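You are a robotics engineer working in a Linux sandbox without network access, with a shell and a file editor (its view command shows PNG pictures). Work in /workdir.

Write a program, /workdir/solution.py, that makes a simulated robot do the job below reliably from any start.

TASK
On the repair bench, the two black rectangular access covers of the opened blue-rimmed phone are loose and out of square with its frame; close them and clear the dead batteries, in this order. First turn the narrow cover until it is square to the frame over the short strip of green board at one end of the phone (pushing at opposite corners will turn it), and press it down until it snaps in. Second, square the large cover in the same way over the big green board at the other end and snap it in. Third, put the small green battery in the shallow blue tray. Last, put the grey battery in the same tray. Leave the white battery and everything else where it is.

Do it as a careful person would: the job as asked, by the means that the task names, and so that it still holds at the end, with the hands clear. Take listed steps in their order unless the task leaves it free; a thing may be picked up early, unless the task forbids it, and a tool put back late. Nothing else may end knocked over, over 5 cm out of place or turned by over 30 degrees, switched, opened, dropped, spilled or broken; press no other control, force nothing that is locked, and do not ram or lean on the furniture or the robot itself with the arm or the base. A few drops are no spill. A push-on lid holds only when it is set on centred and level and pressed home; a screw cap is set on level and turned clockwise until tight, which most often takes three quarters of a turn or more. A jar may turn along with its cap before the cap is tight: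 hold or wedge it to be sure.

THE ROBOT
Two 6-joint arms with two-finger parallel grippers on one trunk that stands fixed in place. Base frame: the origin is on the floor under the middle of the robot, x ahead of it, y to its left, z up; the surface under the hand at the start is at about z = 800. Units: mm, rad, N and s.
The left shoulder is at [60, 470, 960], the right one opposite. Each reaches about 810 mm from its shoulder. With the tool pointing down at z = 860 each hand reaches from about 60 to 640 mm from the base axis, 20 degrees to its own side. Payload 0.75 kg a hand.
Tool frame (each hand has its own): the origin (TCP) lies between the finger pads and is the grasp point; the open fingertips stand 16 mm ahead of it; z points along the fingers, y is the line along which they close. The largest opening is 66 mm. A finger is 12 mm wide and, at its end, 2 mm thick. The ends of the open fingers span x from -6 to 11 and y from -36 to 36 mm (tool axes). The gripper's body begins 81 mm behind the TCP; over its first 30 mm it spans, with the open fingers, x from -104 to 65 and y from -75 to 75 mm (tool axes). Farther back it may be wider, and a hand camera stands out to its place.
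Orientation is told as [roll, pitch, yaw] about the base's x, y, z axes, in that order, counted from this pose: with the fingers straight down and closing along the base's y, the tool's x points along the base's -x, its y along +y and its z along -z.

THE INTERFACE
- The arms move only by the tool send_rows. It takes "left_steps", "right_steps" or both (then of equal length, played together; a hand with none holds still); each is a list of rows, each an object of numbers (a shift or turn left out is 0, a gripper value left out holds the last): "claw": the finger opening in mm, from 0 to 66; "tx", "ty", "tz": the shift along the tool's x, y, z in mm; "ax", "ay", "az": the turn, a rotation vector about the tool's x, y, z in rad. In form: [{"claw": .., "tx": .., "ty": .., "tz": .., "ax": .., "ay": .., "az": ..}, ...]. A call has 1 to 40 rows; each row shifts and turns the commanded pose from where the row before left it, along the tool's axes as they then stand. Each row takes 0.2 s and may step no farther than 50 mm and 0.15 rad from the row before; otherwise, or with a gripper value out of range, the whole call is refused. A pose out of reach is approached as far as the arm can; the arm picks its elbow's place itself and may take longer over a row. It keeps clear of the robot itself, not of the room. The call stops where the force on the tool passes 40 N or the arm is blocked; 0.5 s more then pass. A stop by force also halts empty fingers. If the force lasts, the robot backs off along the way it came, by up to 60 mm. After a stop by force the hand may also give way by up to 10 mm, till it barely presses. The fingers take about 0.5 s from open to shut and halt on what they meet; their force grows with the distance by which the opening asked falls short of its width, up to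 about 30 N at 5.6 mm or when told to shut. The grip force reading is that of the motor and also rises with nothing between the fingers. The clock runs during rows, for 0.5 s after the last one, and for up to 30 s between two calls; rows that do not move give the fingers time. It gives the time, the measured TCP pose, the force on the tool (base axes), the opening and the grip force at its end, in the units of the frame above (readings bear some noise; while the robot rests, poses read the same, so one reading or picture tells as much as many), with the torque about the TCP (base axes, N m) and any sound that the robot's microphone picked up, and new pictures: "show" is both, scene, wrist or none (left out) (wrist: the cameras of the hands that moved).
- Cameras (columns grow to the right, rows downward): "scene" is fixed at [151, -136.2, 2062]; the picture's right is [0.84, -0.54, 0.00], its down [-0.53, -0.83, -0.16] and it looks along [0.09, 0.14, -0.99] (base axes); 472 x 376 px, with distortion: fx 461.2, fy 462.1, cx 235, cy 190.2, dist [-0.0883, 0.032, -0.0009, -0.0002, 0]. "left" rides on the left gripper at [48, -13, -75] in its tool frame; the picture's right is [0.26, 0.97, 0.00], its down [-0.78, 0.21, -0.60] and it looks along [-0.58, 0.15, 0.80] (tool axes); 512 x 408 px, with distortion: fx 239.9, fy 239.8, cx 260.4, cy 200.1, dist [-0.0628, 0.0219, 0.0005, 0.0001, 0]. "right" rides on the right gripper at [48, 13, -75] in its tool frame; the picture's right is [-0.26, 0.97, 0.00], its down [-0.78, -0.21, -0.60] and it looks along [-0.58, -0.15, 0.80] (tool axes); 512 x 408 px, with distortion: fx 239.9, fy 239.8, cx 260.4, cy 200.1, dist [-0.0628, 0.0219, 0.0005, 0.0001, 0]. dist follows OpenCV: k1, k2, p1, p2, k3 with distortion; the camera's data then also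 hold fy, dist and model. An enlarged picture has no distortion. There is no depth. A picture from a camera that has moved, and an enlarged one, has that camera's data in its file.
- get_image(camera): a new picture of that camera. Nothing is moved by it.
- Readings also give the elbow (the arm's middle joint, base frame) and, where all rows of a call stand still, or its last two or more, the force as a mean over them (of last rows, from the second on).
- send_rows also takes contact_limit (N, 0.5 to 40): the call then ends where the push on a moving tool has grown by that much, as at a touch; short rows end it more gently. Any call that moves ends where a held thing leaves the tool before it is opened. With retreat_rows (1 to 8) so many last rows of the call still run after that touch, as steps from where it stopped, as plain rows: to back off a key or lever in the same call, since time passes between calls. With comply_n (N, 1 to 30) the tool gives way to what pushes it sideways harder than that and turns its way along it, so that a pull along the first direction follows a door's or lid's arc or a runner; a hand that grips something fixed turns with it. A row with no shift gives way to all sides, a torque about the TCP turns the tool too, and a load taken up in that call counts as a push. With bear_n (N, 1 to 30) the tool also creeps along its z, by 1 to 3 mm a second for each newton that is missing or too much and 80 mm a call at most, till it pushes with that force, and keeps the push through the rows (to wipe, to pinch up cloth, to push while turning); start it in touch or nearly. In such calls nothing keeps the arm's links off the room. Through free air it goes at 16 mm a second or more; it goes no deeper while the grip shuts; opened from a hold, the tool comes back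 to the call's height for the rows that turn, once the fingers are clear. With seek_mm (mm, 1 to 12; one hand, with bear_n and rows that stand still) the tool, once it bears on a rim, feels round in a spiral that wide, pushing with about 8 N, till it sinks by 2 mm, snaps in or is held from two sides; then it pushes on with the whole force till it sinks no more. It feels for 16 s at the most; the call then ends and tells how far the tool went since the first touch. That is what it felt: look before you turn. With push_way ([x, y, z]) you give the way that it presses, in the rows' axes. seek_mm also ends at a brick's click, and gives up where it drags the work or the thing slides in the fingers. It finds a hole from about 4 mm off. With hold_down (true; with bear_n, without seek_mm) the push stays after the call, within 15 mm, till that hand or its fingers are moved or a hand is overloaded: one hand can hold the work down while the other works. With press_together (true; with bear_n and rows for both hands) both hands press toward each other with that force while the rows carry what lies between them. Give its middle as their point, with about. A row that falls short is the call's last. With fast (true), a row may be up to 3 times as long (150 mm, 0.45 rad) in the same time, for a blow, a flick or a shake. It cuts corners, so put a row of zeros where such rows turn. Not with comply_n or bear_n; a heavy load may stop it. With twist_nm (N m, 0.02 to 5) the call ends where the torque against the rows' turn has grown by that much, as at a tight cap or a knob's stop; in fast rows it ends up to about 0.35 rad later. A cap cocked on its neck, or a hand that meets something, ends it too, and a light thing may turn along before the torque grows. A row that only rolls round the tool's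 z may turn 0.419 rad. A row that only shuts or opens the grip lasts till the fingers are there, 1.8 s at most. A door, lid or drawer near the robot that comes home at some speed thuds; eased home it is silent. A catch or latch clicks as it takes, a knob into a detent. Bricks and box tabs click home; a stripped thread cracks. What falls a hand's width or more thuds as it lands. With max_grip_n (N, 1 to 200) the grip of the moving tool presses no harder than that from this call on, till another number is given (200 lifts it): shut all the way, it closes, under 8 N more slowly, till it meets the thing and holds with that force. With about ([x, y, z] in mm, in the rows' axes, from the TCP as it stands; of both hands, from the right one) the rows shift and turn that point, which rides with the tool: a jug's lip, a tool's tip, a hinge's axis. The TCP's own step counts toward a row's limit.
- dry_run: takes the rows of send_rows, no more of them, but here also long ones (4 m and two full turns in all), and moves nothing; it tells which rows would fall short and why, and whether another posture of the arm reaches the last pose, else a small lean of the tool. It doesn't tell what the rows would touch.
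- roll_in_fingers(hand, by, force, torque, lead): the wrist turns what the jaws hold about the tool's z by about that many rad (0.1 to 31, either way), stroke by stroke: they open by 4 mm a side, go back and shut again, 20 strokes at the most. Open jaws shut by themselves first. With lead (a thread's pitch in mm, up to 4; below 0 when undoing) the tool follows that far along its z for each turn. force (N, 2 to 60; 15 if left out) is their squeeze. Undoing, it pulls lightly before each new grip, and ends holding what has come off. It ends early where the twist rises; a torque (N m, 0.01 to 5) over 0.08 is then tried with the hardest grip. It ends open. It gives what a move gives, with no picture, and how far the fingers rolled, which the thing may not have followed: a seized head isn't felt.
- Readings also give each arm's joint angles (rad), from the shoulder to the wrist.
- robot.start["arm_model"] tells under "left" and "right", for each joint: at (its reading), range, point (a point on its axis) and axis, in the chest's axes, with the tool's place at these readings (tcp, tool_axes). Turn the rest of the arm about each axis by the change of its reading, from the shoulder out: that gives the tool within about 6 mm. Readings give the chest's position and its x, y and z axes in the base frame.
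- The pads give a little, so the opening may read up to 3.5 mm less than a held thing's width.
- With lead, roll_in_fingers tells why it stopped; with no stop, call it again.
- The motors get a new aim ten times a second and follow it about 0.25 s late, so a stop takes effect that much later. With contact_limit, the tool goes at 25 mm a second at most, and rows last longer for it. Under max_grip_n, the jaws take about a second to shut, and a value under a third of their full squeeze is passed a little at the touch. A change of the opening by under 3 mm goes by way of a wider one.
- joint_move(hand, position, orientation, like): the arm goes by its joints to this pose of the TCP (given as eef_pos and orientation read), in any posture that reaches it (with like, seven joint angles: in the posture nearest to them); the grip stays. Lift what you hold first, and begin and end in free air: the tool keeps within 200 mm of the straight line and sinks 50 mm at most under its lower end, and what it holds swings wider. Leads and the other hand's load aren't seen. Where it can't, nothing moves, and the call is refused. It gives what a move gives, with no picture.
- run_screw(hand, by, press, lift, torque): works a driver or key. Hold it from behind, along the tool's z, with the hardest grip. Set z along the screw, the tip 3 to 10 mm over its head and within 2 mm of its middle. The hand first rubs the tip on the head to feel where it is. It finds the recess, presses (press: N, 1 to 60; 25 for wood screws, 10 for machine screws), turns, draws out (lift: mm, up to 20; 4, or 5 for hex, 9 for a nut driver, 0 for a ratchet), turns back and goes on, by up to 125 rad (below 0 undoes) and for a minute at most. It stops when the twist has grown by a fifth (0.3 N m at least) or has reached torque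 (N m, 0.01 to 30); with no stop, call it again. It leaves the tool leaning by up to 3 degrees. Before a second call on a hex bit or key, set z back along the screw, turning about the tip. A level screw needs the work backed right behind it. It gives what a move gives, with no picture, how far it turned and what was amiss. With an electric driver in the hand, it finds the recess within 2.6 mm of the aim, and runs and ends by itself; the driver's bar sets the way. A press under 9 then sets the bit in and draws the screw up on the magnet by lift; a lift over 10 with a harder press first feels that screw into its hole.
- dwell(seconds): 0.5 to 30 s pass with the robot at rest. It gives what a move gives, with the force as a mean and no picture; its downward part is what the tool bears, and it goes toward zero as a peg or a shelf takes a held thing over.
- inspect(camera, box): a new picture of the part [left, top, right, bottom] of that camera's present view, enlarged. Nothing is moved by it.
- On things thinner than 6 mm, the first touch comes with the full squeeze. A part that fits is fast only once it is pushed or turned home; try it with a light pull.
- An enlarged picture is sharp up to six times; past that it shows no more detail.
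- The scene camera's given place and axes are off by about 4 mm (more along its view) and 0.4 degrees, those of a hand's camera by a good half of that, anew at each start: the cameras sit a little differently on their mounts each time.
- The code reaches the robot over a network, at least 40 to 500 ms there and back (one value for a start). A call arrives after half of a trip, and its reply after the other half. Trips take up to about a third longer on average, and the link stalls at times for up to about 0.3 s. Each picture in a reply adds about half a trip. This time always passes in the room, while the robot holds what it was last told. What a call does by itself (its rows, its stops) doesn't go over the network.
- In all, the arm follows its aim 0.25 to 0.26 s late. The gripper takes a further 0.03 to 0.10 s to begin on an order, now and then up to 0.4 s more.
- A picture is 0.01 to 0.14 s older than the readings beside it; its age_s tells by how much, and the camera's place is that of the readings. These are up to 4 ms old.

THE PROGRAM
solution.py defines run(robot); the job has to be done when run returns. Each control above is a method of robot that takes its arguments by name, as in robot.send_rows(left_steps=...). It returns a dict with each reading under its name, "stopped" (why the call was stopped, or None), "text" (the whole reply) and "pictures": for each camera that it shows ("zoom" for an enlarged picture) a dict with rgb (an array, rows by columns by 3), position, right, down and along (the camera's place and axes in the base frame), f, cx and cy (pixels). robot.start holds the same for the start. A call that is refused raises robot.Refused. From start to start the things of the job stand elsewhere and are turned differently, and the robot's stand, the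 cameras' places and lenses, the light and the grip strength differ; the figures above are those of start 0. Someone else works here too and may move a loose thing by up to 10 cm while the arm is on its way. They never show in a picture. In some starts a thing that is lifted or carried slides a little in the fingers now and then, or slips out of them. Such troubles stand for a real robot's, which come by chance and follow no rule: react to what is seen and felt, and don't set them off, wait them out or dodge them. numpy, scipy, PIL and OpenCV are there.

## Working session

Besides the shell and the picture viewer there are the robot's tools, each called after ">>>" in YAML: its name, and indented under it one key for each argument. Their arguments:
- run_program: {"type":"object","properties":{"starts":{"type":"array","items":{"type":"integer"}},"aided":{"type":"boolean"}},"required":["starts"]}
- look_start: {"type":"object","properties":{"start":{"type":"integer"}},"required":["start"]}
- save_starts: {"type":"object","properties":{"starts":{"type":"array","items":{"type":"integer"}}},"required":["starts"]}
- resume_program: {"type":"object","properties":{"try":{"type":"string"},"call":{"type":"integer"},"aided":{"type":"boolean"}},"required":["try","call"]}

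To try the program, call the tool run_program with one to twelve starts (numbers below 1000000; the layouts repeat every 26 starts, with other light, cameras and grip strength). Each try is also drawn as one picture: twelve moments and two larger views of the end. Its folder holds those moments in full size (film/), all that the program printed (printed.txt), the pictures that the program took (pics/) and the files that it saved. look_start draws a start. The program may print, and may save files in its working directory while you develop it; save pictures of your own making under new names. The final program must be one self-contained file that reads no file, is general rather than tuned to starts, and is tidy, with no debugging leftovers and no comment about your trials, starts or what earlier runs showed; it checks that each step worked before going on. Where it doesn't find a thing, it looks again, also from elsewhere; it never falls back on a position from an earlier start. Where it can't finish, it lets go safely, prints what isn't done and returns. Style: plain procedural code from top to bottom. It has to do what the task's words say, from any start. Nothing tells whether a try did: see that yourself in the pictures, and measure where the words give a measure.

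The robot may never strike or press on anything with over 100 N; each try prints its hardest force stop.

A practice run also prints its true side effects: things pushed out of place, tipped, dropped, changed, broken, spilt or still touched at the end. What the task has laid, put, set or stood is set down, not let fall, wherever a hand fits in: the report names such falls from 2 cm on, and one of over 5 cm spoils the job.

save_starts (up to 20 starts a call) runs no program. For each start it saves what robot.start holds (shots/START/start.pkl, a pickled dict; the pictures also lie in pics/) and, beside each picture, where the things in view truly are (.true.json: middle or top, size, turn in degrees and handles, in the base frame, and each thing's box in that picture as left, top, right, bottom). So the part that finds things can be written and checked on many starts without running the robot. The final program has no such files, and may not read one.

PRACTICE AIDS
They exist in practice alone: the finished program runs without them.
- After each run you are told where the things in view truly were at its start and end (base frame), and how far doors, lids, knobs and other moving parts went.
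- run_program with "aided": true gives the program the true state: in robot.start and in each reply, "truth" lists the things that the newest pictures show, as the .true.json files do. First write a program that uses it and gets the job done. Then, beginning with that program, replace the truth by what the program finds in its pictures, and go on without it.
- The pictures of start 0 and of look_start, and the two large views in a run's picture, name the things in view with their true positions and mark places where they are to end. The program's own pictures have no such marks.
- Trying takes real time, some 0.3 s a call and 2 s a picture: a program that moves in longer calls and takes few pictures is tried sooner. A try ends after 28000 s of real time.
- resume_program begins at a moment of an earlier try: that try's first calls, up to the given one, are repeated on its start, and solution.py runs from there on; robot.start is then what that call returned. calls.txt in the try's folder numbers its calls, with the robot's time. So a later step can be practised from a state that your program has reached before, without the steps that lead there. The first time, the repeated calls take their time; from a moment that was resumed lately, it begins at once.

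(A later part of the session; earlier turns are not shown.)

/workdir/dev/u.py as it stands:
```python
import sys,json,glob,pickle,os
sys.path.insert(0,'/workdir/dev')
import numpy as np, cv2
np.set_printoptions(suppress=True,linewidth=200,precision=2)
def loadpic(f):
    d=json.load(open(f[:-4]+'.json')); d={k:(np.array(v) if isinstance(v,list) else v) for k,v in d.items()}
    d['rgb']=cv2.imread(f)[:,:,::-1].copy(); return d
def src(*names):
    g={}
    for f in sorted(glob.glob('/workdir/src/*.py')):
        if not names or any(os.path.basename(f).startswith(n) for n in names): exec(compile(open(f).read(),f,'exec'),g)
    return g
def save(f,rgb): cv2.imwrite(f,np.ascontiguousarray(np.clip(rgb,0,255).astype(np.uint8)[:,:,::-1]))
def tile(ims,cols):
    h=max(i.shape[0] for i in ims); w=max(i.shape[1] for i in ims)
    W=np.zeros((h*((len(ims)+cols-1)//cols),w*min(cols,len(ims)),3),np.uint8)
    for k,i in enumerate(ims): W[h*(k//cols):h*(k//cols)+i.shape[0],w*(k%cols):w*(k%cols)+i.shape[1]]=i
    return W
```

```bash
cd /workdir; python3 dev/rp.py 400:98 400:102 400:104 400:120 400:130 400:135; E='s/x/x/' W=200 dev/lg 400 96 141 | grep ' l '
```

```text
400:98 True
400:102 True
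400:104 True
400:120 True
400:130 True
400:135 True
 96 l z854.8 tray 1.00/0.79/0.07 green 0.99/1/0.05 rel [-2 37.2 3.7 0 0 -89.9] base [404.1 58.6 -4.8] err [1.8 1.2 -5.5] 
 98 l z855.9 grey 1.00/1/0.06 [303.4 202.7 800 0 0 -68.9] err [1.9 0.8 -5.8] 
 100 l z854.8 tray 0.99/0.67/0.05 [406.7 59.6 800 0 0 -5.1] err [1.5 1.7 -6.1] 
 102 l z841.6 (any grey 0.66/0.94/0.07) grey 0.68/0.94/0.08 [304.9 212.3 800 0 0 -68.6] err [3.5 1.6 -7.2] 
 104 l z814.1 (any grey 0.68/1/0.06) grey 0.76/1/0.07 [303.7 211.6 800 0 0 -68 ] err [4.4 1.2 -4.6] 
 114 l z856.8 grey 0.98/1/0.04 [305.1 204.4 800 0 0 -68.4] err [2.3 0.5 -5.2] 
 116 l z853.7 tray 0.99/0.66/0.06 [406.6 59.4 800 0 0 -5.1] err [2 1.7 -6 ] 
 118 l z842.6 (any grey 0.74/0.93/0.08) grey 0.75/0.93/0.08 [307 213.7 800 0 0 -68.3] err [3.4 1.7 -7.3] 
 120 l z813.7 (any grey 0.66/1/0.07) grey 0.66/1/0.07 [307.8 213.7 800 0 0 -67.8] err [3.5 2 -7.7] 
 130 l H z816.9 tray 0.97/0.48/0.05 grey 0.65/0.89/0.05 rel [-0.3 -29.1 16.1 -3 -0.5 -89.9] base [403.6 66.1 -4.7] err [3.9 1 -5.6] 
 135 l H z810.3 tray 0.97/0.48/0.04 grey 0.66/0.89/0.03 rel [-1 -22.3 9.5 -0.9 0.3 -90.3] base [404.3 67.2 -4.3] err [4.8 1 -5.4] 
 140 l z854.1 tray 0.99/0.65/0.09 grey 0.93/1/0.08 rel [-2.2 -19.9 3.7 0 0 -90 ] base [404.1 62.5 -4.7] err [5.2 1.1 -5.5] 
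```

View /workdir/dev/m.png

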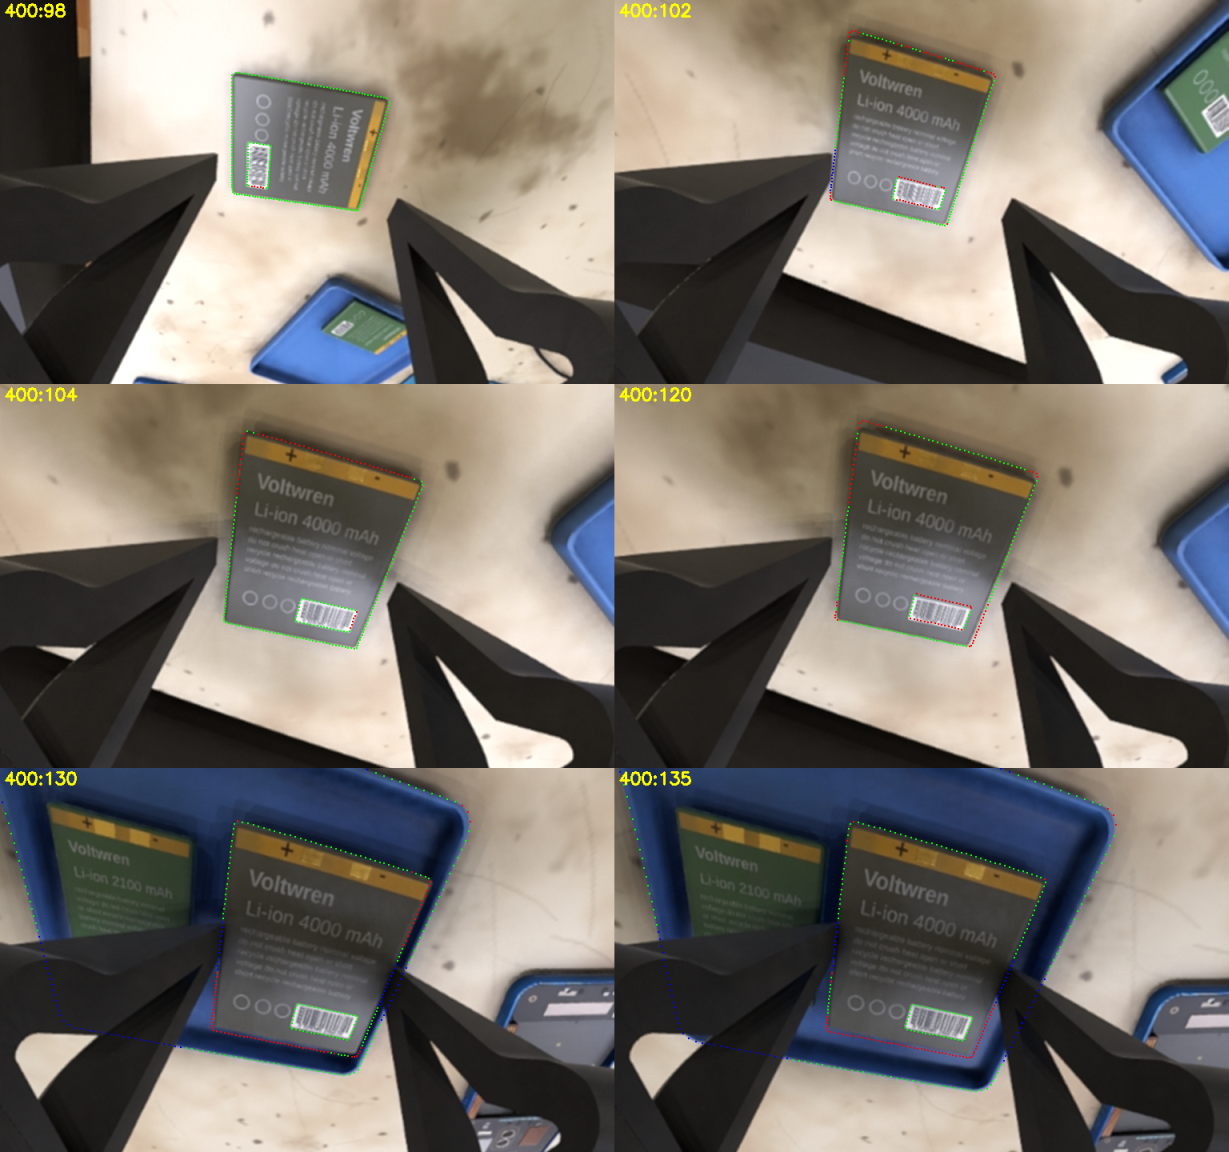

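```bash
cd /workdir; for d in runs/029* runs/03[0128]_*; do echo -n "$d: "; grep 'move off' $d/log.txt | python3 -c "
import sys,re
print(' '.join('%s@%s'%(re.findall(r'[-\d.]+',l.split('[')[1])[2],l.split()[-1][1:]) for l in sys.stdin))"; done; cat dev/lag5.py | head -60
```

```text
runs/029_start341: 5.7@849
runs/029_start343: 
runs/029_start344: 
runs/029_start345: 1.6@1020 5.3@860 11.7@835 11.6@860
runs/029_start351: 
runs/029_start357: 
runs/030_start372: 
runs/030_start373: 6.8@841 6.7@860 11.4@836 12.@860 8.9@833 9.@860 -1.5@1020
runs/030_start378: 
runs/030_start380: 
runs/030_start381: 
runs/030_start382: 
runs/030_start384: 5.1@851 7.8@841 9.7@860
runs/030_start385: 
runs/031_start364: 
runs/031_start379: 
runs/031_start386: 
runs/031_start387: -18.2@828 9.4@831 8.3@860 -3.@826
runs/031_start388: 
runs/031_start389: 10.5@835 10.9@860 9.1@828 11.1@860
runs/032_start372: 11.6@807 7.9@837 11.2@860
runs/032_start382: 6.4@807 7.@807
runs/032_start386: -5.6@860 0.6@824 9.6@824 9.5@860 -1.7@824 -1.4@824 -0.4@824
runs/038_start391: 9.3@836 9.5@860 19.7@832
runs/038_start392: 
runs/038_start394: -1.1@1020 10.9@831 9.7@860 8.9@832 9.1@860 6.7@849 -6.@845 12.8@834 13.4@860
runs/038_start400: 6.2@838 6.3@860 -6.1@860 -5.4@822 -5.8@823 -5.4@860 -5.1@860 -6.2@860 -6.5@823 -6.4@823 -6.4@860
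runs/038_start401: 11.@830 11.@860 18.8@832 9.2@809 5.2@801 5.3@801
runs/038_start402: 5.8@849 6.5@824
exec(open('dev/lag4.py').read().split('def sim')[0])
def rep(e,n):
    d=np.einsum('nxj,nj->nx',SL,e); print(n,'joint sd',(e.std(0)*1000).round(1),'mean',(e.mean(0)*1000).round(1),'tip mean',d.mean(0).round(1),'sd',d.std(0).round(1),'arr',d[arr].mean(0).round(1),d[arr].std(0).round(1),'z pct',np.percentile(d[:,2],[0.5,5,95,99.5]).round(1))
    return d
def sim(p,w):
    w=np.array(w,float); g=LV@w/w.sum()
    h=(p[0:6]+p[6:12]*np.abs(g))/1000; c=p[12:18]*g/1000
    sh=-(J0[:,:,1]*p[18]+J0[:,:,2]*p[19])*TH[:,None]
    cmd=P+np.einsum('nkjx,nx->nkj',JI,sh); x=q0.copy()
    for k in range(1,41): x=np.clip(x,cmd[:,k]-c[:,k]-h[:,k],cmd[:,k]-c[:,k]+h[:,k])
    return x-q
p0=np.r_[3,8,6,4,4,4, 0,30,10,0,0,0, 0,50,20,0,0,0, 0.7,0.3]
pr=np.r_[[10]*6, .001,30,30,.001,.001,.001, .001,50,50,.001,50,.001, 1,1]
def cost(e): return np.r_[(e/0.006).ravel(),np.einsum('nxj,nj->nx',SL,e).ravel()/1.2]
for w in ((0,0,1),(0,1,0),(1,0,1),(1,1,1),(1,1,0)):
    r=least_squares(lambda p:np.r_[cost(sim(p,w)),(p-p0)/pr],p0,loss='soft_l1',x_scale=pr); p=r.x; print(w,round(r.cost),p[:6],p[7:9],p[12:18],p[18:]); d=rep(sim(p,w),'')
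```

>>> run_program:
  starts: [403,404,405,406,407,408,409,410,411,412,413,414]

```text
start 403: the program ran to its end; ended at 347 s after 154 calls; force stops 0; side effects: none; picture: runs/039_start403/film.png
truly, at the start (base frame, mm): blue opened phone middle [392.0, -126.0, 804.0], turned -160.0 degrees; old green battery middle [270.0, 44.0, 802.0], turned 155.0 degrees; shallow blue tray middle [397.0, 82.0, 806.0], turned -164.0 degrees; worn grey battery middle [317.0, 238.0, 802.0], turned -42.0 degrees; speaker cover middle [375.0, -80.0, 806.0], turned 165.0 degrees; board cover middle [395.0, -183.0, 809.0], turned -94.0 degrees; long tweezers middle [589.0, -153.0, 807.0], turned -88.0 degrees; board brush middle [570.0, 305.0, 807.0], turned -90.0 degrees; brass precision screwdriver middle [585.0, -129.0, 809.0], turned -94.0 degrees; blue back cover middle [595.0, 50.0, 805.0], turned -93.0 degrees; work board middle [615.0, -100.0, 802.0], turned -90.0 degrees; full glue tube middle [598.0, -205.0, 812.0], turned -90.0 degrees; new white battery middle [550.0, -270.0, 806.0], turned -90.0 degrees; red probe lead middle [448.0, 559.0, 802.0]; black probe lead middle [476.0, 560.0, 802.0]; iron cord middle [657.0, 203.0, 807.0]
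truly, at the end (base frame, mm): blue opened phone middle [391.0, -126.0, 804.0], turned -160.0 degrees; old green battery middle [407.0, 47.0, 806.0], turned 106.0 degrees; shallow blue tray middle [397.0, 83.0, 806.0], turned -163.0 degrees; worn grey battery middle [390.0, 104.0, 806.0], turned -74.0 degrees; red probe lead middle [448.0, 559.0, 802.0]; black probe lead middle [476.0, 560.0, 802.0]; silver phone middle [590.0, -455.0, 804.0], turned -87.0 degrees; new white battery middle [550.0, -270.0, 806.0], turned -90.0 degrees; replacement display middle [590.0, -365.0, 801.0], turned -90.0 degrees; board brush middle [570.0, 305.0, 807.0], turned -90.0 degrees; board cover middle [408.0, -170.0, 805.0], turned -160.0 degrees; tool drawer middle [387.0, 461.0, 669.0], slid to 0.0 (shut 0.0, open 340.0); blue cleaning cloth middle [594.0, -568.0, 801.0]; full glue tube middle [598.0, -205.0, 812.0], turned -90.0 degrees; multimeter dial middle [652.0, 600.0, 835.0], turned to 0.0 degrees (shut 0.0, open 60.0); red probe middle [690.0, 495.0, 805.0], turned 90.0 degrees
truly, parts that move: tool drawer slides from 0 (shut) to 340 (open) mm: 0 at the start, 0 to 0 on the way, 0 at the end; multimeter dial turns from 0 (shut) to 60 (open) degrees: 0 at the start, 0 to 0 on the way, 0 at the end
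All done.

start 404: the program ran to its end; ended at 451 s after 177 calls; force stops 0; side effects: none; picture: runs/039_start404/film.png
truly, at the start (base frame, mm): blue opened phone middle [357.0, -113.0, 804.0], turned -46.0 degrees; old green battery middle [267.0, 14.0, 802.0], turned -95.0 degrees; shallow blue tray middle [410.0, 130.0, 806.0], turned -159.0 degrees; worn grey battery middle [250.0, 112.0, 802.0], turned 55.0 degrees; speaker cover middle [322.0, -147.0, 806.0], turned -81.0 degrees; board cover middle [407.0, -87.0, 809.0], turned 20.0 degrees; board brush middle [570.0, 305.0, 807.0], turned -90.0 degrees; iron cord middle [657.0, 203.0, 807.0]; long tweezers middle [589.0, -153.0, 807.0], turned -88.0 degrees; new white battery middle [550.0, -270.0, 806.0], turned -90.0 degrees; brass precision screwdriver middle [585.0, -129.0, 809.0], turned -94.0 degrees; full glue tube middle [598.0, -205.0, 812.0], turned -90.0 degrees; blue back cover middle [595.0, 50.0, 805.0], turned -93.0 degrees; work board middle [615.0, -100.0, 802.0], turned -90.0 degrees; red probe lead middle [448.0, 559.0, 802.0]; black probe lead middle [476.0, 560.0, 802.0]
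truly, at the end (base frame, mm): blue opened phone middle [346.0, -119.0, 804.0], turned -45.0 degrees; old green battery middle [401.0, 158.0, 806.0], turned -69.0 degrees; shallow blue tray middle [411.0, 129.0, 806.0], turned -159.0 degrees; worn grey battery middle [419.0, 107.0, 806.0], turned 110.0 degrees; red probe lead middle [448.0, 559.0, 802.0]; black probe lead middle [476.0, 560.0, 802.0]; silver phone middle [590.0, -455.0, 804.0], turned -87.0 degrees; new white battery middle [550.0, -270.0, 806.0], turned -90.0 degrees; board brush middle [570.0, 305.0, 807.0], turned -90.0 degrees; replacement display middle [590.0, -365.0, 801.0], turned -90.0 degrees; speaker cover middle [300.0, -166.0, 805.0], turned -45.0 degrees; tool drawer middle [387.0, 461.0, 669.0], slid to 0.0 (shut 0.0, open 340.0); blue cleaning cloth middle [594.0, -568.0, 801.0]; full glue tube middle [598.0, -205.0, 812.0], turned -90.0 degrees; board cover middle [380.0, -86.0, 805.0], turned -46.0 degrees; long tweezers middle [589.0, -153.0, 807.0], turned -88.0 degrees
truly, parts that move: tool drawer slides from 0 (shut) to 340 (open) mm: 0 at the start, 0 to 0 on the way, 0 at the end; multimeter dial turns from 0 (shut) to 60 (open) degrees: 0 at the start, 0 to 0 on the way, 0 at the end
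Setback: the right hand stopped in row 6 (right hand): the held thing left the tool.
Setback: the large cover has not snapped in.
Setback: the left hand stopped in row 12 (left hand): the held thing left the tool.
Setback: the grey battery does not lie in the tray.
All done.

start 405: the program ran to its end; ended at 266 s after 131 calls; force stops 0; side effects: none; picture: runs/039_start405/film.png
truly, at the start (base frame, mm): blue opened phone middle [503.0, -128.0, 804.0], turned -40.0 degrees; old green battery middle [376.0, -66.0, 802.0], turned -91.0 degrees; shallow blue tray middle [377.0, 73.0, 806.0], turned -21.0 degrees; worn grey battery middle [483.0, 217.0, 802.0], turned -165.0 degrees; tare key middle [680.0, -740.0, 820.0], slid to -0.0 (shut 0.0, open 2.0)
truly, at the end (base frame, mm): blue opened phone middle [489.0, -136.0, 804.0], turned -38.0 degrees; old green battery middle [363.0, 37.0, 806.0], turned -111.0 degrees; shallow blue tray middle [377.0, 73.0, 806.0], turned -21.0 degrees; worn grey battery middle [386.0, 96.0, 806.0], turned 159.0 degrees; red probe lead middle [548.0, 559.0, 802.0]; speaker cover middle [448.0, -188.0, 805.0], turned -38.0 degrees; black probe lead middle [576.0, 560.0, 802.0]; tool drawer middle [487.0, 461.0, 669.0], slid to 0.0 (shut 0.0, open 340.0); new white battery middle [650.0, -270.0, 806.0], turned -90.0 degrees; board brush middle [670.0, 305.0, 807.0], turned -90.0 degrees; silver phone middle [690.0, -455.0, 804.0], turned -87.0 degrees; replacement display middle [690.0, -365.0, 801.0], turned -90.0 degrees; board cover middle [518.0, -99.0, 805.0], turned -38.0 degrees
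truly, parts that move: tare key slides from 0 (shut) to 2 (open) mm: -0 at the start, -0 to -0 on the way, -0 at the end; tool drawer slides from 0 (shut) to 340 (open) mm: 0 at the start, 0 to 0 on the way, 0 at the end
All done.

start 406: the program ran to its end; ended at 493 s after 214 calls; force stops 0; side effects: none; picture: runs/039_start406/film.png
truly, at the start (base frame, mm): blue opened phone middle [312.0, -132.0, 804.0], turned -163.0 degrees; old green battery middle [296.0, 0.0, 802.0], turned -179.0 degrees; shallow blue tray middle [414.0, 70.0, 806.0], turned -5.0 degrees; worn grey battery middle [282.0, 230.0, 802.0], turned -77.0 degrees; speaker cover middle [297.0, -86.0, 806.0], turned 162.0 degrees; board cover middle [312.0, -189.0, 809.0], turned -97.0 degrees; long tweezers middle [589.0, -153.0, 807.0], turned -88.0 degrees; new white battery middle [550.0, -270.0, 806.0], turned -90.0 degrees; brass precision screwdriver middle [585.0, -129.0, 809.0], turned -94.0 degrees; full glue tube middle [598.0, -205.0, 812.0], turned -90.0 degrees; work board middle [615.0, -100.0, 802.0], turned -90.0 degrees; blue back cover middle [595.0, 50.0, 805.0], turned -93.0 degrees; replacement display middle [590.0, -365.0, 801.0], turned -90.0 degrees; orange opening pick middle [699.0, -157.0, 804.0], turned -70.0 degrees; board brush middle [570.0, 305.0, 807.0], turned -90.0 degrees; rubber band middle [710.0, -105.0, 805.0]
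truly, at the end (base frame, mm): blue opened phone middle [304.0, -150.0, 804.0], turned -165.0 degrees; old green battery middle [415.0, 108.0, 806.0], turned -95.0 degrees; shallow blue tray middle [414.0, 70.0, 806.0], turned -5.0 degrees; worn grey battery middle [411.0, 49.0, 806.0], turned -95.0 degrees; red probe lead middle [448.0, 559.0, 802.0]; black probe lead middle [476.0, 560.0, 802.0]; board cover middle [317.0, -196.0, 805.0], turned -165.0 degrees; silver phone middle [590.0, -455.0, 804.0], turned -87.0 degrees; new white battery middle [550.0, -270.0, 806.0], turned -90.0 degrees; replacement display middle [590.0, -365.0, 801.0], turned -90.0 degrees; board brush middle [570.0, 305.0, 807.0], turned -90.0 degrees; tool drawer middle [387.0, 461.0, 669.0], slid to 0.0 (shut 0.0, open 340.0); blue cleaning cloth middle [594.0, -568.0, 801.0]; full glue tube middle [598.0, -205.0, 812.0], turned -90.0 degrees; speaker cover middle [287.0, -86.0, 805.0], turned -164.0 degrees; red probe middle [691.0, 495.0, 805.0], turned 90.0 degrees
truly, parts that move: tool drawer slides from 0 (shut) to 340 (open) mm: 0 at the start, 0 to 0 on the way, 0 at the end
Setback: the large cover has not snapped in.
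Setback: the large cover has not snapped in.
Setback: the large cover is not in the fingers.
All done.

start 407: the program ran to its end; ended at 236 s after 129 calls; force stops 0; side effects: none; picture: runs/039_start407/film.png
truly, at the start (base frame, mm): blue opened phone middle [411.0, -136.0, 804.0], turned -80.0 degrees; old green battery middle [325.0, 78.0, 802.0], turned 167.0 degrees; shallow blue tray middle [455.0, 57.0, 806.0], turned -26.0 degrees; worn grey battery middle [322.0, 223.0, 802.0], turned -11.0 degrees; speaker cover middle [363.0, -145.0, 806.0], turned -115.0 degrees; board cover middle [467.0, -143.0, 809.0], turned -14.0 degrees; long tweezers middle [639.0, -153.0, 807.0], turned -88.0 degrees; board brush middle [620.0, 305.0, 807.0], turned -90.0 degrees; brass precision screwdriver middle [635.0, -129.0, 809.0], turned -94.0 degrees; new white battery middle [600.0, -270.0, 806.0], turned -90.0 degrees; work board middle [665.0, -100.0, 802.0], turned -90.0 degrees; full glue tube middle [648.0, -205.0, 812.0], turned -90.0 degrees; blue back cover middle [645.0, 50.0, 805.0], turned -93.0 degrees; red probe lead middle [498.0, 559.0, 802.0]; iron cord middle [707.0, 203.0, 807.0]; black probe lead middle [526.0, 560.0, 802.0]
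truly, at the end (base frame, mm): blue opened phone middle [407.0, -138.0, 804.0], turned -80.0 degrees; old green battery middle [458.0, 129.0, 806.0], turned -116.0 degrees; shallow blue tray middle [441.0, 95.0, 806.0], turned -26.0 degrees; worn grey battery middle [430.0, 75.0, 806.0], turned -26.0 degrees; red probe lead middle [498.0, 559.0, 802.0]; black probe lead middle [526.0, 560.0, 802.0]; speaker cover middle [342.0, -150.0, 805.0], turned -79.0 degrees; new white battery middle [600.0, -270.0, 806.0], turned -90.0 degrees; silver phone middle [640.0, -455.0, 804.0], turned -87.0 degrees; tool drawer middle [437.0, 461.0, 669.0], slid to 0.0 (shut 0.0, open 340.0); replacement display middle [640.0, -365.0, 801.0], turned -90.0 degrees; board brush middle [620.0, 305.0, 807.0], turned -90.0 degrees; board cover middle [454.0, -129.0, 805.0], turned -79.0 degrees; blue cleaning cloth middle [644.0, -568.0, 801.0]; full glue tube middle [648.0, -205.0, 812.0], turned -90.0 degrees; multimeter dial middle [702.0, 600.0, 835.0], turned to 0.0 degrees (shut 0.0, open 60.0)
truly, parts that move: tool drawer slides from 0 (shut) to 340 (open) mm: 0 at the start, 0 to 0 on the way, 0 at the end; multimeter dial turns from 0 (shut) to 60 (open) degrees: 0 at the start, 0 to 0 on the way, 0 at the end
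Setback: the tray has moved.
All done.

start 408: the program ran to its end; ended at 198 s after 109 calls; force stops 0; side effects: none; picture: runs/039_start408/film.png
truly, at the start (base frame, mm): blue opened phone middle [329.0, -80.0, 804.0], turned 57.0 degrees; old green battery middle [303.0, 84.0, 802.0], turned -99.0 degrees; shallow blue tray middle [421.0, 104.0, 806.0], turned -177.0 degrees; worn grey battery middle [290.0, 298.0, 802.0], turned 114.0 degrees; board cover middle [292.0, -37.0, 809.0], turned 123.0 degrees; speaker cover middle [370.0, -106.0, 806.0], turned 23.0 degrees; long tweezers middle [589.0, -103.0, 807.0], turned -88.0 degrees; brass precision screwdriver middle [585.0, -79.0, 809.0], turned -94.0 degrees; work board middle [615.0, -50.0, 802.0], turned -90.0 degrees; new white battery middle [550.0, -220.0, 806.0], turned -90.0 degrees; full glue tube middle [598.0, -155.0, 812.0], turned -90.0 degrees; board brush middle [570.0, 355.0, 807.0], turned -90.0 degrees; blue back cover middle [595.0, 100.0, 805.0], turned -93.0 degrees; red probe lead middle [448.0, 609.0, 802.0]; black probe lead middle [476.0, 610.0, 802.0]; orange opening pick middle [699.0, -107.0, 804.0], turned -70.0 degrees
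truly, at the end (base frame, mm): blue opened phone middle [329.0, -80.0, 804.0], turned 57.0 degrees; old green battery middle [420.0, 65.0, 806.0], turned -87.0 degrees; shallow blue tray middle [418.0, 101.0, 806.0], turned -177.0 degrees; worn grey battery middle [416.0, 125.0, 806.0], turned 93.0 degrees; board brush middle [570.0, 355.0, 807.0], turned -90.0 degrees; silver phone middle [590.0, -405.0, 804.0], turned -87.0 degrees; replacement display middle [590.0, -315.0, 801.0], turned -90.0 degrees; blue cleaning cloth middle [594.0, -518.0, 801.0]; new white battery middle [550.0, -220.0, 806.0], turned -90.0 degrees; speaker cover middle [385.0, -116.0, 805.0], turned 58.0 degrees; iron cord middle [657.0, 253.0, 807.0]; full glue tube middle [598.0, -155.0, 812.0], turned -90.0 degrees; board cover middle [289.0, -55.0, 805.0], turned 57.0 degrees; gold phone chassis middle [720.0, 445.0, 803.0], turned -90.0 degrees
truly, parts that move: multimeter dial turns from 0 (shut) to 60 (open) degrees: 0 at the start, 0 to 0 on the way, 0 at the end
All done.

start 409: the program ran to its end; ended at 234 s after 120 calls; force stops 0; side effects: none; picture: runs/039_start409/film.png
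truly, at the start (base frame, mm): blue opened phone middle [442.0, -73.0, 804.0], turned -18.0 degrees; old green battery middle [291.0, 15.0, 802.0], turned 139.0 degrees; shallow blue tray middle [454.0, 120.0, 806.0], turned -109.0 degrees; worn grey battery middle [340.0, 294.0, 802.0], turned 138.0 degrees; speaker cover middle [427.0, -120.0, 806.0], turned -53.0 degrees; board cover middle [475.0, -27.0, 809.0], turned 47.0 degrees; long tweezers middle [639.0, -103.0, 807.0], turned -88.0 degrees; board brush middle [620.0, 355.0, 807.0], turned -90.0 degrees; new white battery middle [600.0, -220.0, 806.0], turned -90.0 degrees; brass precision screwdriver middle [635.0, -79.0, 809.0], turned -94.0 degrees; blue back cover middle [645.0, 100.0, 805.0], turned -93.0 degrees; full glue tube middle [648.0, -155.0, 812.0], turned -90.0 degrees
truly, at the end (base frame, mm): blue opened phone middle [440.0, -75.0, 804.0], turned -18.0 degrees; old green battery middle [418.0, 132.0, 806.0], turned 161.0 degrees; shallow blue tray middle [454.0, 120.0, 806.0], turned -109.0 degrees; worn grey battery middle [474.0, 113.0, 806.0], turned 160.0 degrees; red probe lead middle [498.0, 609.0, 802.0]; black probe lead middle [526.0, 610.0, 802.0]; board brush middle [620.0, 355.0, 807.0], turned -90.0 degrees; speaker cover middle [419.0, -137.0, 805.0], turned -18.0 degrees; silver phone middle [640.0, -405.0, 804.0], turned -87.0 degrees; tool drawer middle [437.0, 511.0, 669.0], slid to 0.0 (shut 0.0, open 340.0); replacement display middle [640.0, -315.0, 801.0], turned -90.0 degrees; blue cleaning cloth middle [644.0, -518.0, 801.0]; new white battery middle [600.0, -220.0, 806.0], turned -90.0 degrees
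truly, parts that move: tool drawer slides from 0 (shut) to 340 (open) mm: 0 at the start, 0 to 0 on the way, 0 at the end; tare key slides from 0 (shut) to 2 (open) mm: -0 at the start, -0 to -0 on the way, -0 at the end; display drawer slides from 0 (shut) to 340 (open) mm: 0 at the start, 0 to 0 on the way, 0 at the end
Setback: the large cover does not lie in the frame.
All done.

start 410: the program ran to its end; ended at 248 s after 122 calls; force stops 0; side effects: none; picture: runs/039_start410/film.png
truly, at the start (base frame, mm): blue opened phone middle [463.0, -116.0, 804.0], turned -9.0 degrees; old green battery middle [343.0, 47.0, 802.0], turned -85.0 degrees; shallow blue tray middle [475.0, 196.0, 806.0], turned -92.0 degrees; worn grey battery middle [298.0, 133.0, 802.0], turned -161.0 degrees; speaker cover middle [456.0, -164.0, 806.0], turned -44.0 degrees; board cover middle [488.0, -65.0, 809.0], turned 57.0 degrees; long tweezers middle [639.0, -153.0, 807.0], turned -88.0 degrees; brass precision screwdriver middle [635.0, -129.0, 809.0], turned -94.0 degrees; new white battery middle [600.0, -270.0, 806.0], turned -90.0 degrees
truly, at the end (base frame, mm): blue opened phone middle [461.0, -117.0, 804.0], turned -9.0 degrees; old green battery middle [512.0, 194.0, 806.0], turned -2.0 degrees; shallow blue tray middle [474.0, 196.0, 806.0], turned -92.0 degrees; worn grey battery middle [451.0, 198.0, 806.0], turned 178.0 degrees; red probe lead middle [498.0, 559.0, 802.0]; black probe lead middle [526.0, 560.0, 802.0]; speaker cover middle [451.0, -182.0, 805.0], turned -9.0 degrees; board brush middle [620.0, 305.0, 807.0], turned -90.0 degrees; silver phone middle [640.0, -455.0, 804.0], turned -87.0 degrees; new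 white battery middle [600.0, -270.0, 806.0], turned -90.0 degrees; replacement display middle [640.0, -365.0, 801.0], turned -90.0 degrees; blue cleaning cloth middle [644.0, -568.0, 801.0]; board cover middle [468.0, -70.0, 805.0], turned -9.0 degrees; full glue tube middle [648.0, -205.0, 812.0], turned -90.0 degrees
truly, parts that move: tool drawer slides from 0 (shut) to 340 (open) mm: 0 at the start, 0 to 0 on the way, 0 at the end; soldering station key slides from 0 (shut) to 2 (open) mm: -0 at the start, -0 to -0 on the way, -0 at the end
All done.

start 411: the program ran to its end; ended at 368 s after 165 calls; force stops 0; side effects: none; picture: runs/039_start411/film.png
truly, at the start (base frame, mm): blue opened phone middle [339.0, -104.0, 804.0], turned -127.0 degrees; old green battery middle [353.0, 17.0, 802.0], turned -4.0 degrees; shallow blue tray middle [470.0, 60.0, 806.0], turned -90.0 degrees; worn grey battery middle [283.0, 214.0, 802.0], turned -13.0 degrees; speaker cover middle [299.0, -75.0, 806.0], turned -161.0 degrees; board cover middle [373.0, -149.0, 809.0], turned -61.0 degrees; long tweezers middle [639.0, -153.0, 807.0], turned -88.0 degrees
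truly, at the end (base frame, mm): blue opened phone middle [337.0, -106.0, 804.0], turned -126.0 degrees; old green battery middle [433.0, 59.0, 806.0], turned 0.0 degrees; shallow blue tray middle [470.0, 60.0, 806.0], turned -90.0 degrees; worn grey battery middle [492.0, 59.0, 806.0], turned 1.0 degrees; red probe lead middle [498.0, 559.0, 802.0]; black probe lead middle [526.0, 560.0, 802.0]; board cover middle [376.0, -134.0, 805.0], turned -127.0 degrees; new white battery middle [600.0, -270.0, 806.0], turned -90.0 degrees; silver phone middle [640.0, -455.0, 804.0], turned -87.0 degrees; replacement display middle [640.0, -365.0, 801.0], turned -90.0 degrees; board brush middle [620.0, 305.0, 807.0], turned -90.0 degrees; blue cleaning cloth middle [644.0, -568.0, 801.0]; speaker cover middle [284.0, -67.0, 805.0], turned -126.0 degrees; full glue tube middle [648.0, -205.0, 812.0], turned -90.0 degrees; long tweezers middle [639.0, -153.0, 807.0], turned -88.0 degrees
truly, parts that move: tool drawer slides from 0 (shut) to 340 (open) mm: 0 at the start, 0 to 0 on the way, 0 at the end
Setback: the right hand stopped in row 1 (right hand): the held thing left the tool.
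Setback: the large cover has not snapped in.
All done.

start 412: the program ran to its end; ended at 281 s after 122 calls; force stops 0; side effects: none; picture: runs/039_start412/film.png
truly, at the start (base frame, mm): blue opened phone middle [429.0, -106.0, 804.0], turned -61.0 degrees; old green battery middle [402.0, 136.0, 802.0], turned -102.0 degrees; shallow blue tray middle [511.0, 96.0, 806.0], turned -177.0 degrees; worn grey battery middle [418.0, 228.0, 802.0], turned 7.0 degrees; speaker cover middle [386.0, -130.0, 806.0], turned -96.0 degrees; red probe lead middle [548.0, 559.0, 802.0]; board cover middle [484.0, -94.0, 809.0], turned 5.0 degrees; board brush middle [670.0, 305.0, 807.0], turned -90.0 degrees; black probe lead middle [576.0, 560.0, 802.0]; tool drawer middle [487.0, 461.0, 669.0], slid to 0.0 (shut 0.0, open 340.0); iron cord middle [757.0, 203.0, 807.0]; red probe middle [791.0, 495.0, 805.0], turned 90.0 degrees; multimeter dial middle [752.0, 600.0, 835.0], turned to 0.0 degrees (shut 0.0, open 60.0); black probe middle [791.0, 525.0, 805.0], turned 90.0 degrees; gold phone chassis middle [820.0, 395.0, 803.0], turned -90.0 degrees; blue back cover middle [695.0, 50.0, 805.0], turned -93.0 degrees
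truly, at the end (base frame, mm): blue opened phone middle [427.0, -107.0, 804.0], turned -61.0 degrees; old green battery middle [509.0, 135.0, 806.0], turned -87.0 degrees; shallow blue tray middle [513.0, 96.0, 806.0], turned -177.0 degrees; worn grey battery middle [514.0, 75.0, 806.0], turned -86.0 degrees; red probe lead middle [548.0, 559.0, 802.0]; black probe lead middle [576.0, 560.0, 802.0]; speaker cover middle [369.0, -139.0, 805.0], turned -61.0 degrees; new white battery middle [650.0, -270.0, 806.0], turned -90.0 degrees; silver phone middle [690.0, -455.0, 804.0], turned -87.0 degrees; board brush middle [670.0, 305.0, 807.0], turned -90.0 degrees; replacement display middle [690.0, -365.0, 801.0], turned -90.0 degrees; board cover middle [468.0, -84.0, 805.0], turned -61.0 degrees; blue cleaning cloth middle [694.0, -568.0, 801.0]
truly, parts that move: tool drawer slides from 0 (shut) to 340 (open) mm: 0 at the start, 0 to 0 on the way, 0 at the end; multimeter dial turns from 0 (shut) to 60 (open) degrees: 0 at the start, 0 to 0 on the way, 0 at the end
All done.

start 413: the program ran to its end; ended at 911 s after 383 calls; force stops 0; side effects: blue phone board cover is still touched; picture: runs/039_start413/film.png
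truly, at the start (base frame, mm): blue opened phone middle [474.0, -135.0, 804.0], turned -77.0 degrees; old green battery middle [381.0, -8.0, 802.0], turned 20.0 degrees; shallow blue tray middle [519.0, 39.0, 806.0], turned 4.0 degrees; worn grey battery middle [492.0, 205.0, 802.0], turned 91.0 degrees; speaker cover middle [426.0, -146.0, 806.0], turned -112.0 degrees; board cover middle [530.0, -139.0, 809.0], turned -12.0 degrees; new white battery middle [650.0, -270.0, 806.0], turned -90.0 degrees; long tweezers middle [689.0, -153.0, 807.0], turned -88.0 degrees; brass precision screwdriver middle [685.0, -129.0, 809.0], turned -94.0 degrees; full glue tube middle [698.0, -205.0, 812.0], turned -90.0 degrees
truly, at the end (base frame, mm): blue opened phone middle [464.0, -139.0, 804.0], turned -65.0 degrees; old green battery middle [381.0, -8.0, 802.0], turned 20.0 degrees; shallow blue tray middle [519.0, 39.0, 806.0], turned 4.0 degrees; worn grey battery middle [492.0, 205.0, 802.0], turned 91.0 degrees; board cover middle [484.0, -117.0, 813.0], turned -67.0 degrees; speaker cover middle [404.0, -166.0, 805.0], turned -65.0 degrees; long tweezers middle [689.0, -153.0, 807.0], turned -88.0 degrees; brass precision screwdriver middle [685.0, -129.0, 809.0], turned -94.0 degrees; blue back cover middle [695.0, 50.0, 805.0], turned -93.0 degrees; work board middle [715.0, -100.0, 802.0], turned -90.0 degrees; full glue tube middle [698.0, -205.0, 812.0], turned -90.0 degrees; new white battery middle [650.0, -270.0, 806.0], turned -90.0 degrees; red probe lead middle [548.0, 559.0, 802.0]; rubber band middle [810.0, -40.0, 805.0]; orange opening pick middle [799.0, -157.0, 804.0], turned -70.0 degrees; rubber band middle [810.0, -105.0, 805.0]
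truly, parts that move: tool drawer slides from 0 (shut) to 340 (open) mm: 0 at the start, 0 to 0 on the way, 0 at the end
Setback: the large cover has not snapped in.
Setback: the large cover has not snapped in.
Setback: the phone has moved under the large cover.
Setback: the large cover does not lie in the frame.
Setback: the fingers did not come down around the large cover.
Setback: the phone has moved under the large cover.
Setback: the right hand cannot reach [463. -61. 843.].
Setback: the right hand cannot reach [463. -61. 843.].
Setback: the right hand cannot reach [463. -61. 843.].
Setback: the right hand cannot reach [463. -61. 843.].
Setback: the right hand cannot reach [463. -61. 843.].
Setback: the right hand cannot reach [463. -61. 843.].
Setback: the right hand cannot reach [463. -61. 843.].
Setback: the right hand cannot reach [463. -61. 843.].
Setback: the right hand cannot reach [463. -61. 843.].
Not done: large cover, green battery, grey battery

start 414: the program ran to its end; ended at 468 s after 213 calls; force stops 0; side effects: none; picture: runs/039_start414/film.png
truly, at the start (base frame, mm): blue opened phone middle [364.0, -90.0, 804.0], turned 149.0 degrees; old green battery middle [245.0, 93.0, 802.0], turned -75.0 degrees; shallow blue tray middle [408.0, 92.0, 806.0], turned -104.0 degrees; worn grey battery middle [289.0, 310.0, 802.0], turned -74.0 degrees; speaker cover middle [388.0, -48.0, 806.0], turned 115.0 degrees; board cover middle [322.0, -128.0, 809.0], turned -145.0 degrees; long tweezers middle [589.0, -103.0, 807.0], turned -88.0 degrees; brass precision screwdriver middle [585.0, -79.0, 809.0], turned -94.0 degrees; new white battery middle [550.0, -220.0, 806.0], turned -90.0 degrees; work board middle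 [615.0, -50.0, 802.0], turned -90.0 degrees; full glue tube middle [598.0, -155.0, 812.0], turned -90.0 degrees; blue back cover middle [595.0, 100.0, 805.0], turned -93.0 degrees; orange opening pick middle [699.0, -107.0, 804.0], turned -70.0 degrees; rubber band middle [710.0, -55.0, 805.0]; replacement display middle [590.0, -315.0, 801.0], turned -90.0 degrees; rubber band middle [710.0, 10.0, 805.0]
truly, at the end (base frame, mm): blue opened phone middle [357.0, -94.0, 804.0], turned 150.0 degrees; old green battery middle [404.0, 133.0, 806.0], turned -14.0 degrees; shallow blue tray middle [369.0, 142.0, 806.0], turned -103.0 degrees; worn grey battery middle [345.0, 148.0, 806.0], turned -104.0 degrees; red probe lead middle [448.0, 609.0, 802.0]; board brush middle [570.0, 355.0, 807.0], turned -90.0 degrees; silver phone middle [590.0, -405.0, 804.0], turned -87.0 degrees; replacement display middle [590.0, -315.0, 801.0], turned -90.0 degrees; blue cleaning cloth middle [594.0, -518.0, 801.0]; new white battery middle [550.0, -220.0, 806.0], turned -90.0 degrees; board cover middle [333.0, -135.0, 805.0], turned 150.0 degrees; tool drawer middle [387.0, 511.0, 669.0], slid to 0.0 (shut 0.0, open 340.0); iron cord middle [657.0, 253.0, 807.0]; red probe middle [691.0, 545.0, 805.0], turned 90.0 degrees; full glue tube middle [598.0, -155.0, 812.0], turned -90.0 degrees; gold phone chassis middle [720.0, 445.0, 803.0], turned -90.0 degrees
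truly, parts that move: tool drawer slides from 0 (shut) to 340 (open) mm: 0 at the start, 0 to 0 on the way, 0 at the end; display drawer slides from 0 (shut) to 340 (open) mm: 0 at the start, 0 to 0 on the way, 0 at the end
Setback: the right hand stopped in row 7 (right hand): the held thing left the tool.
Setback: the left hand stopped in row 12 (left hand): the held thing left the tool.
Setback: the grey battery is not in the fingers.
Setback: the left hand stopped in row 9 (left hand): the held thing left the tool.
All done.
```

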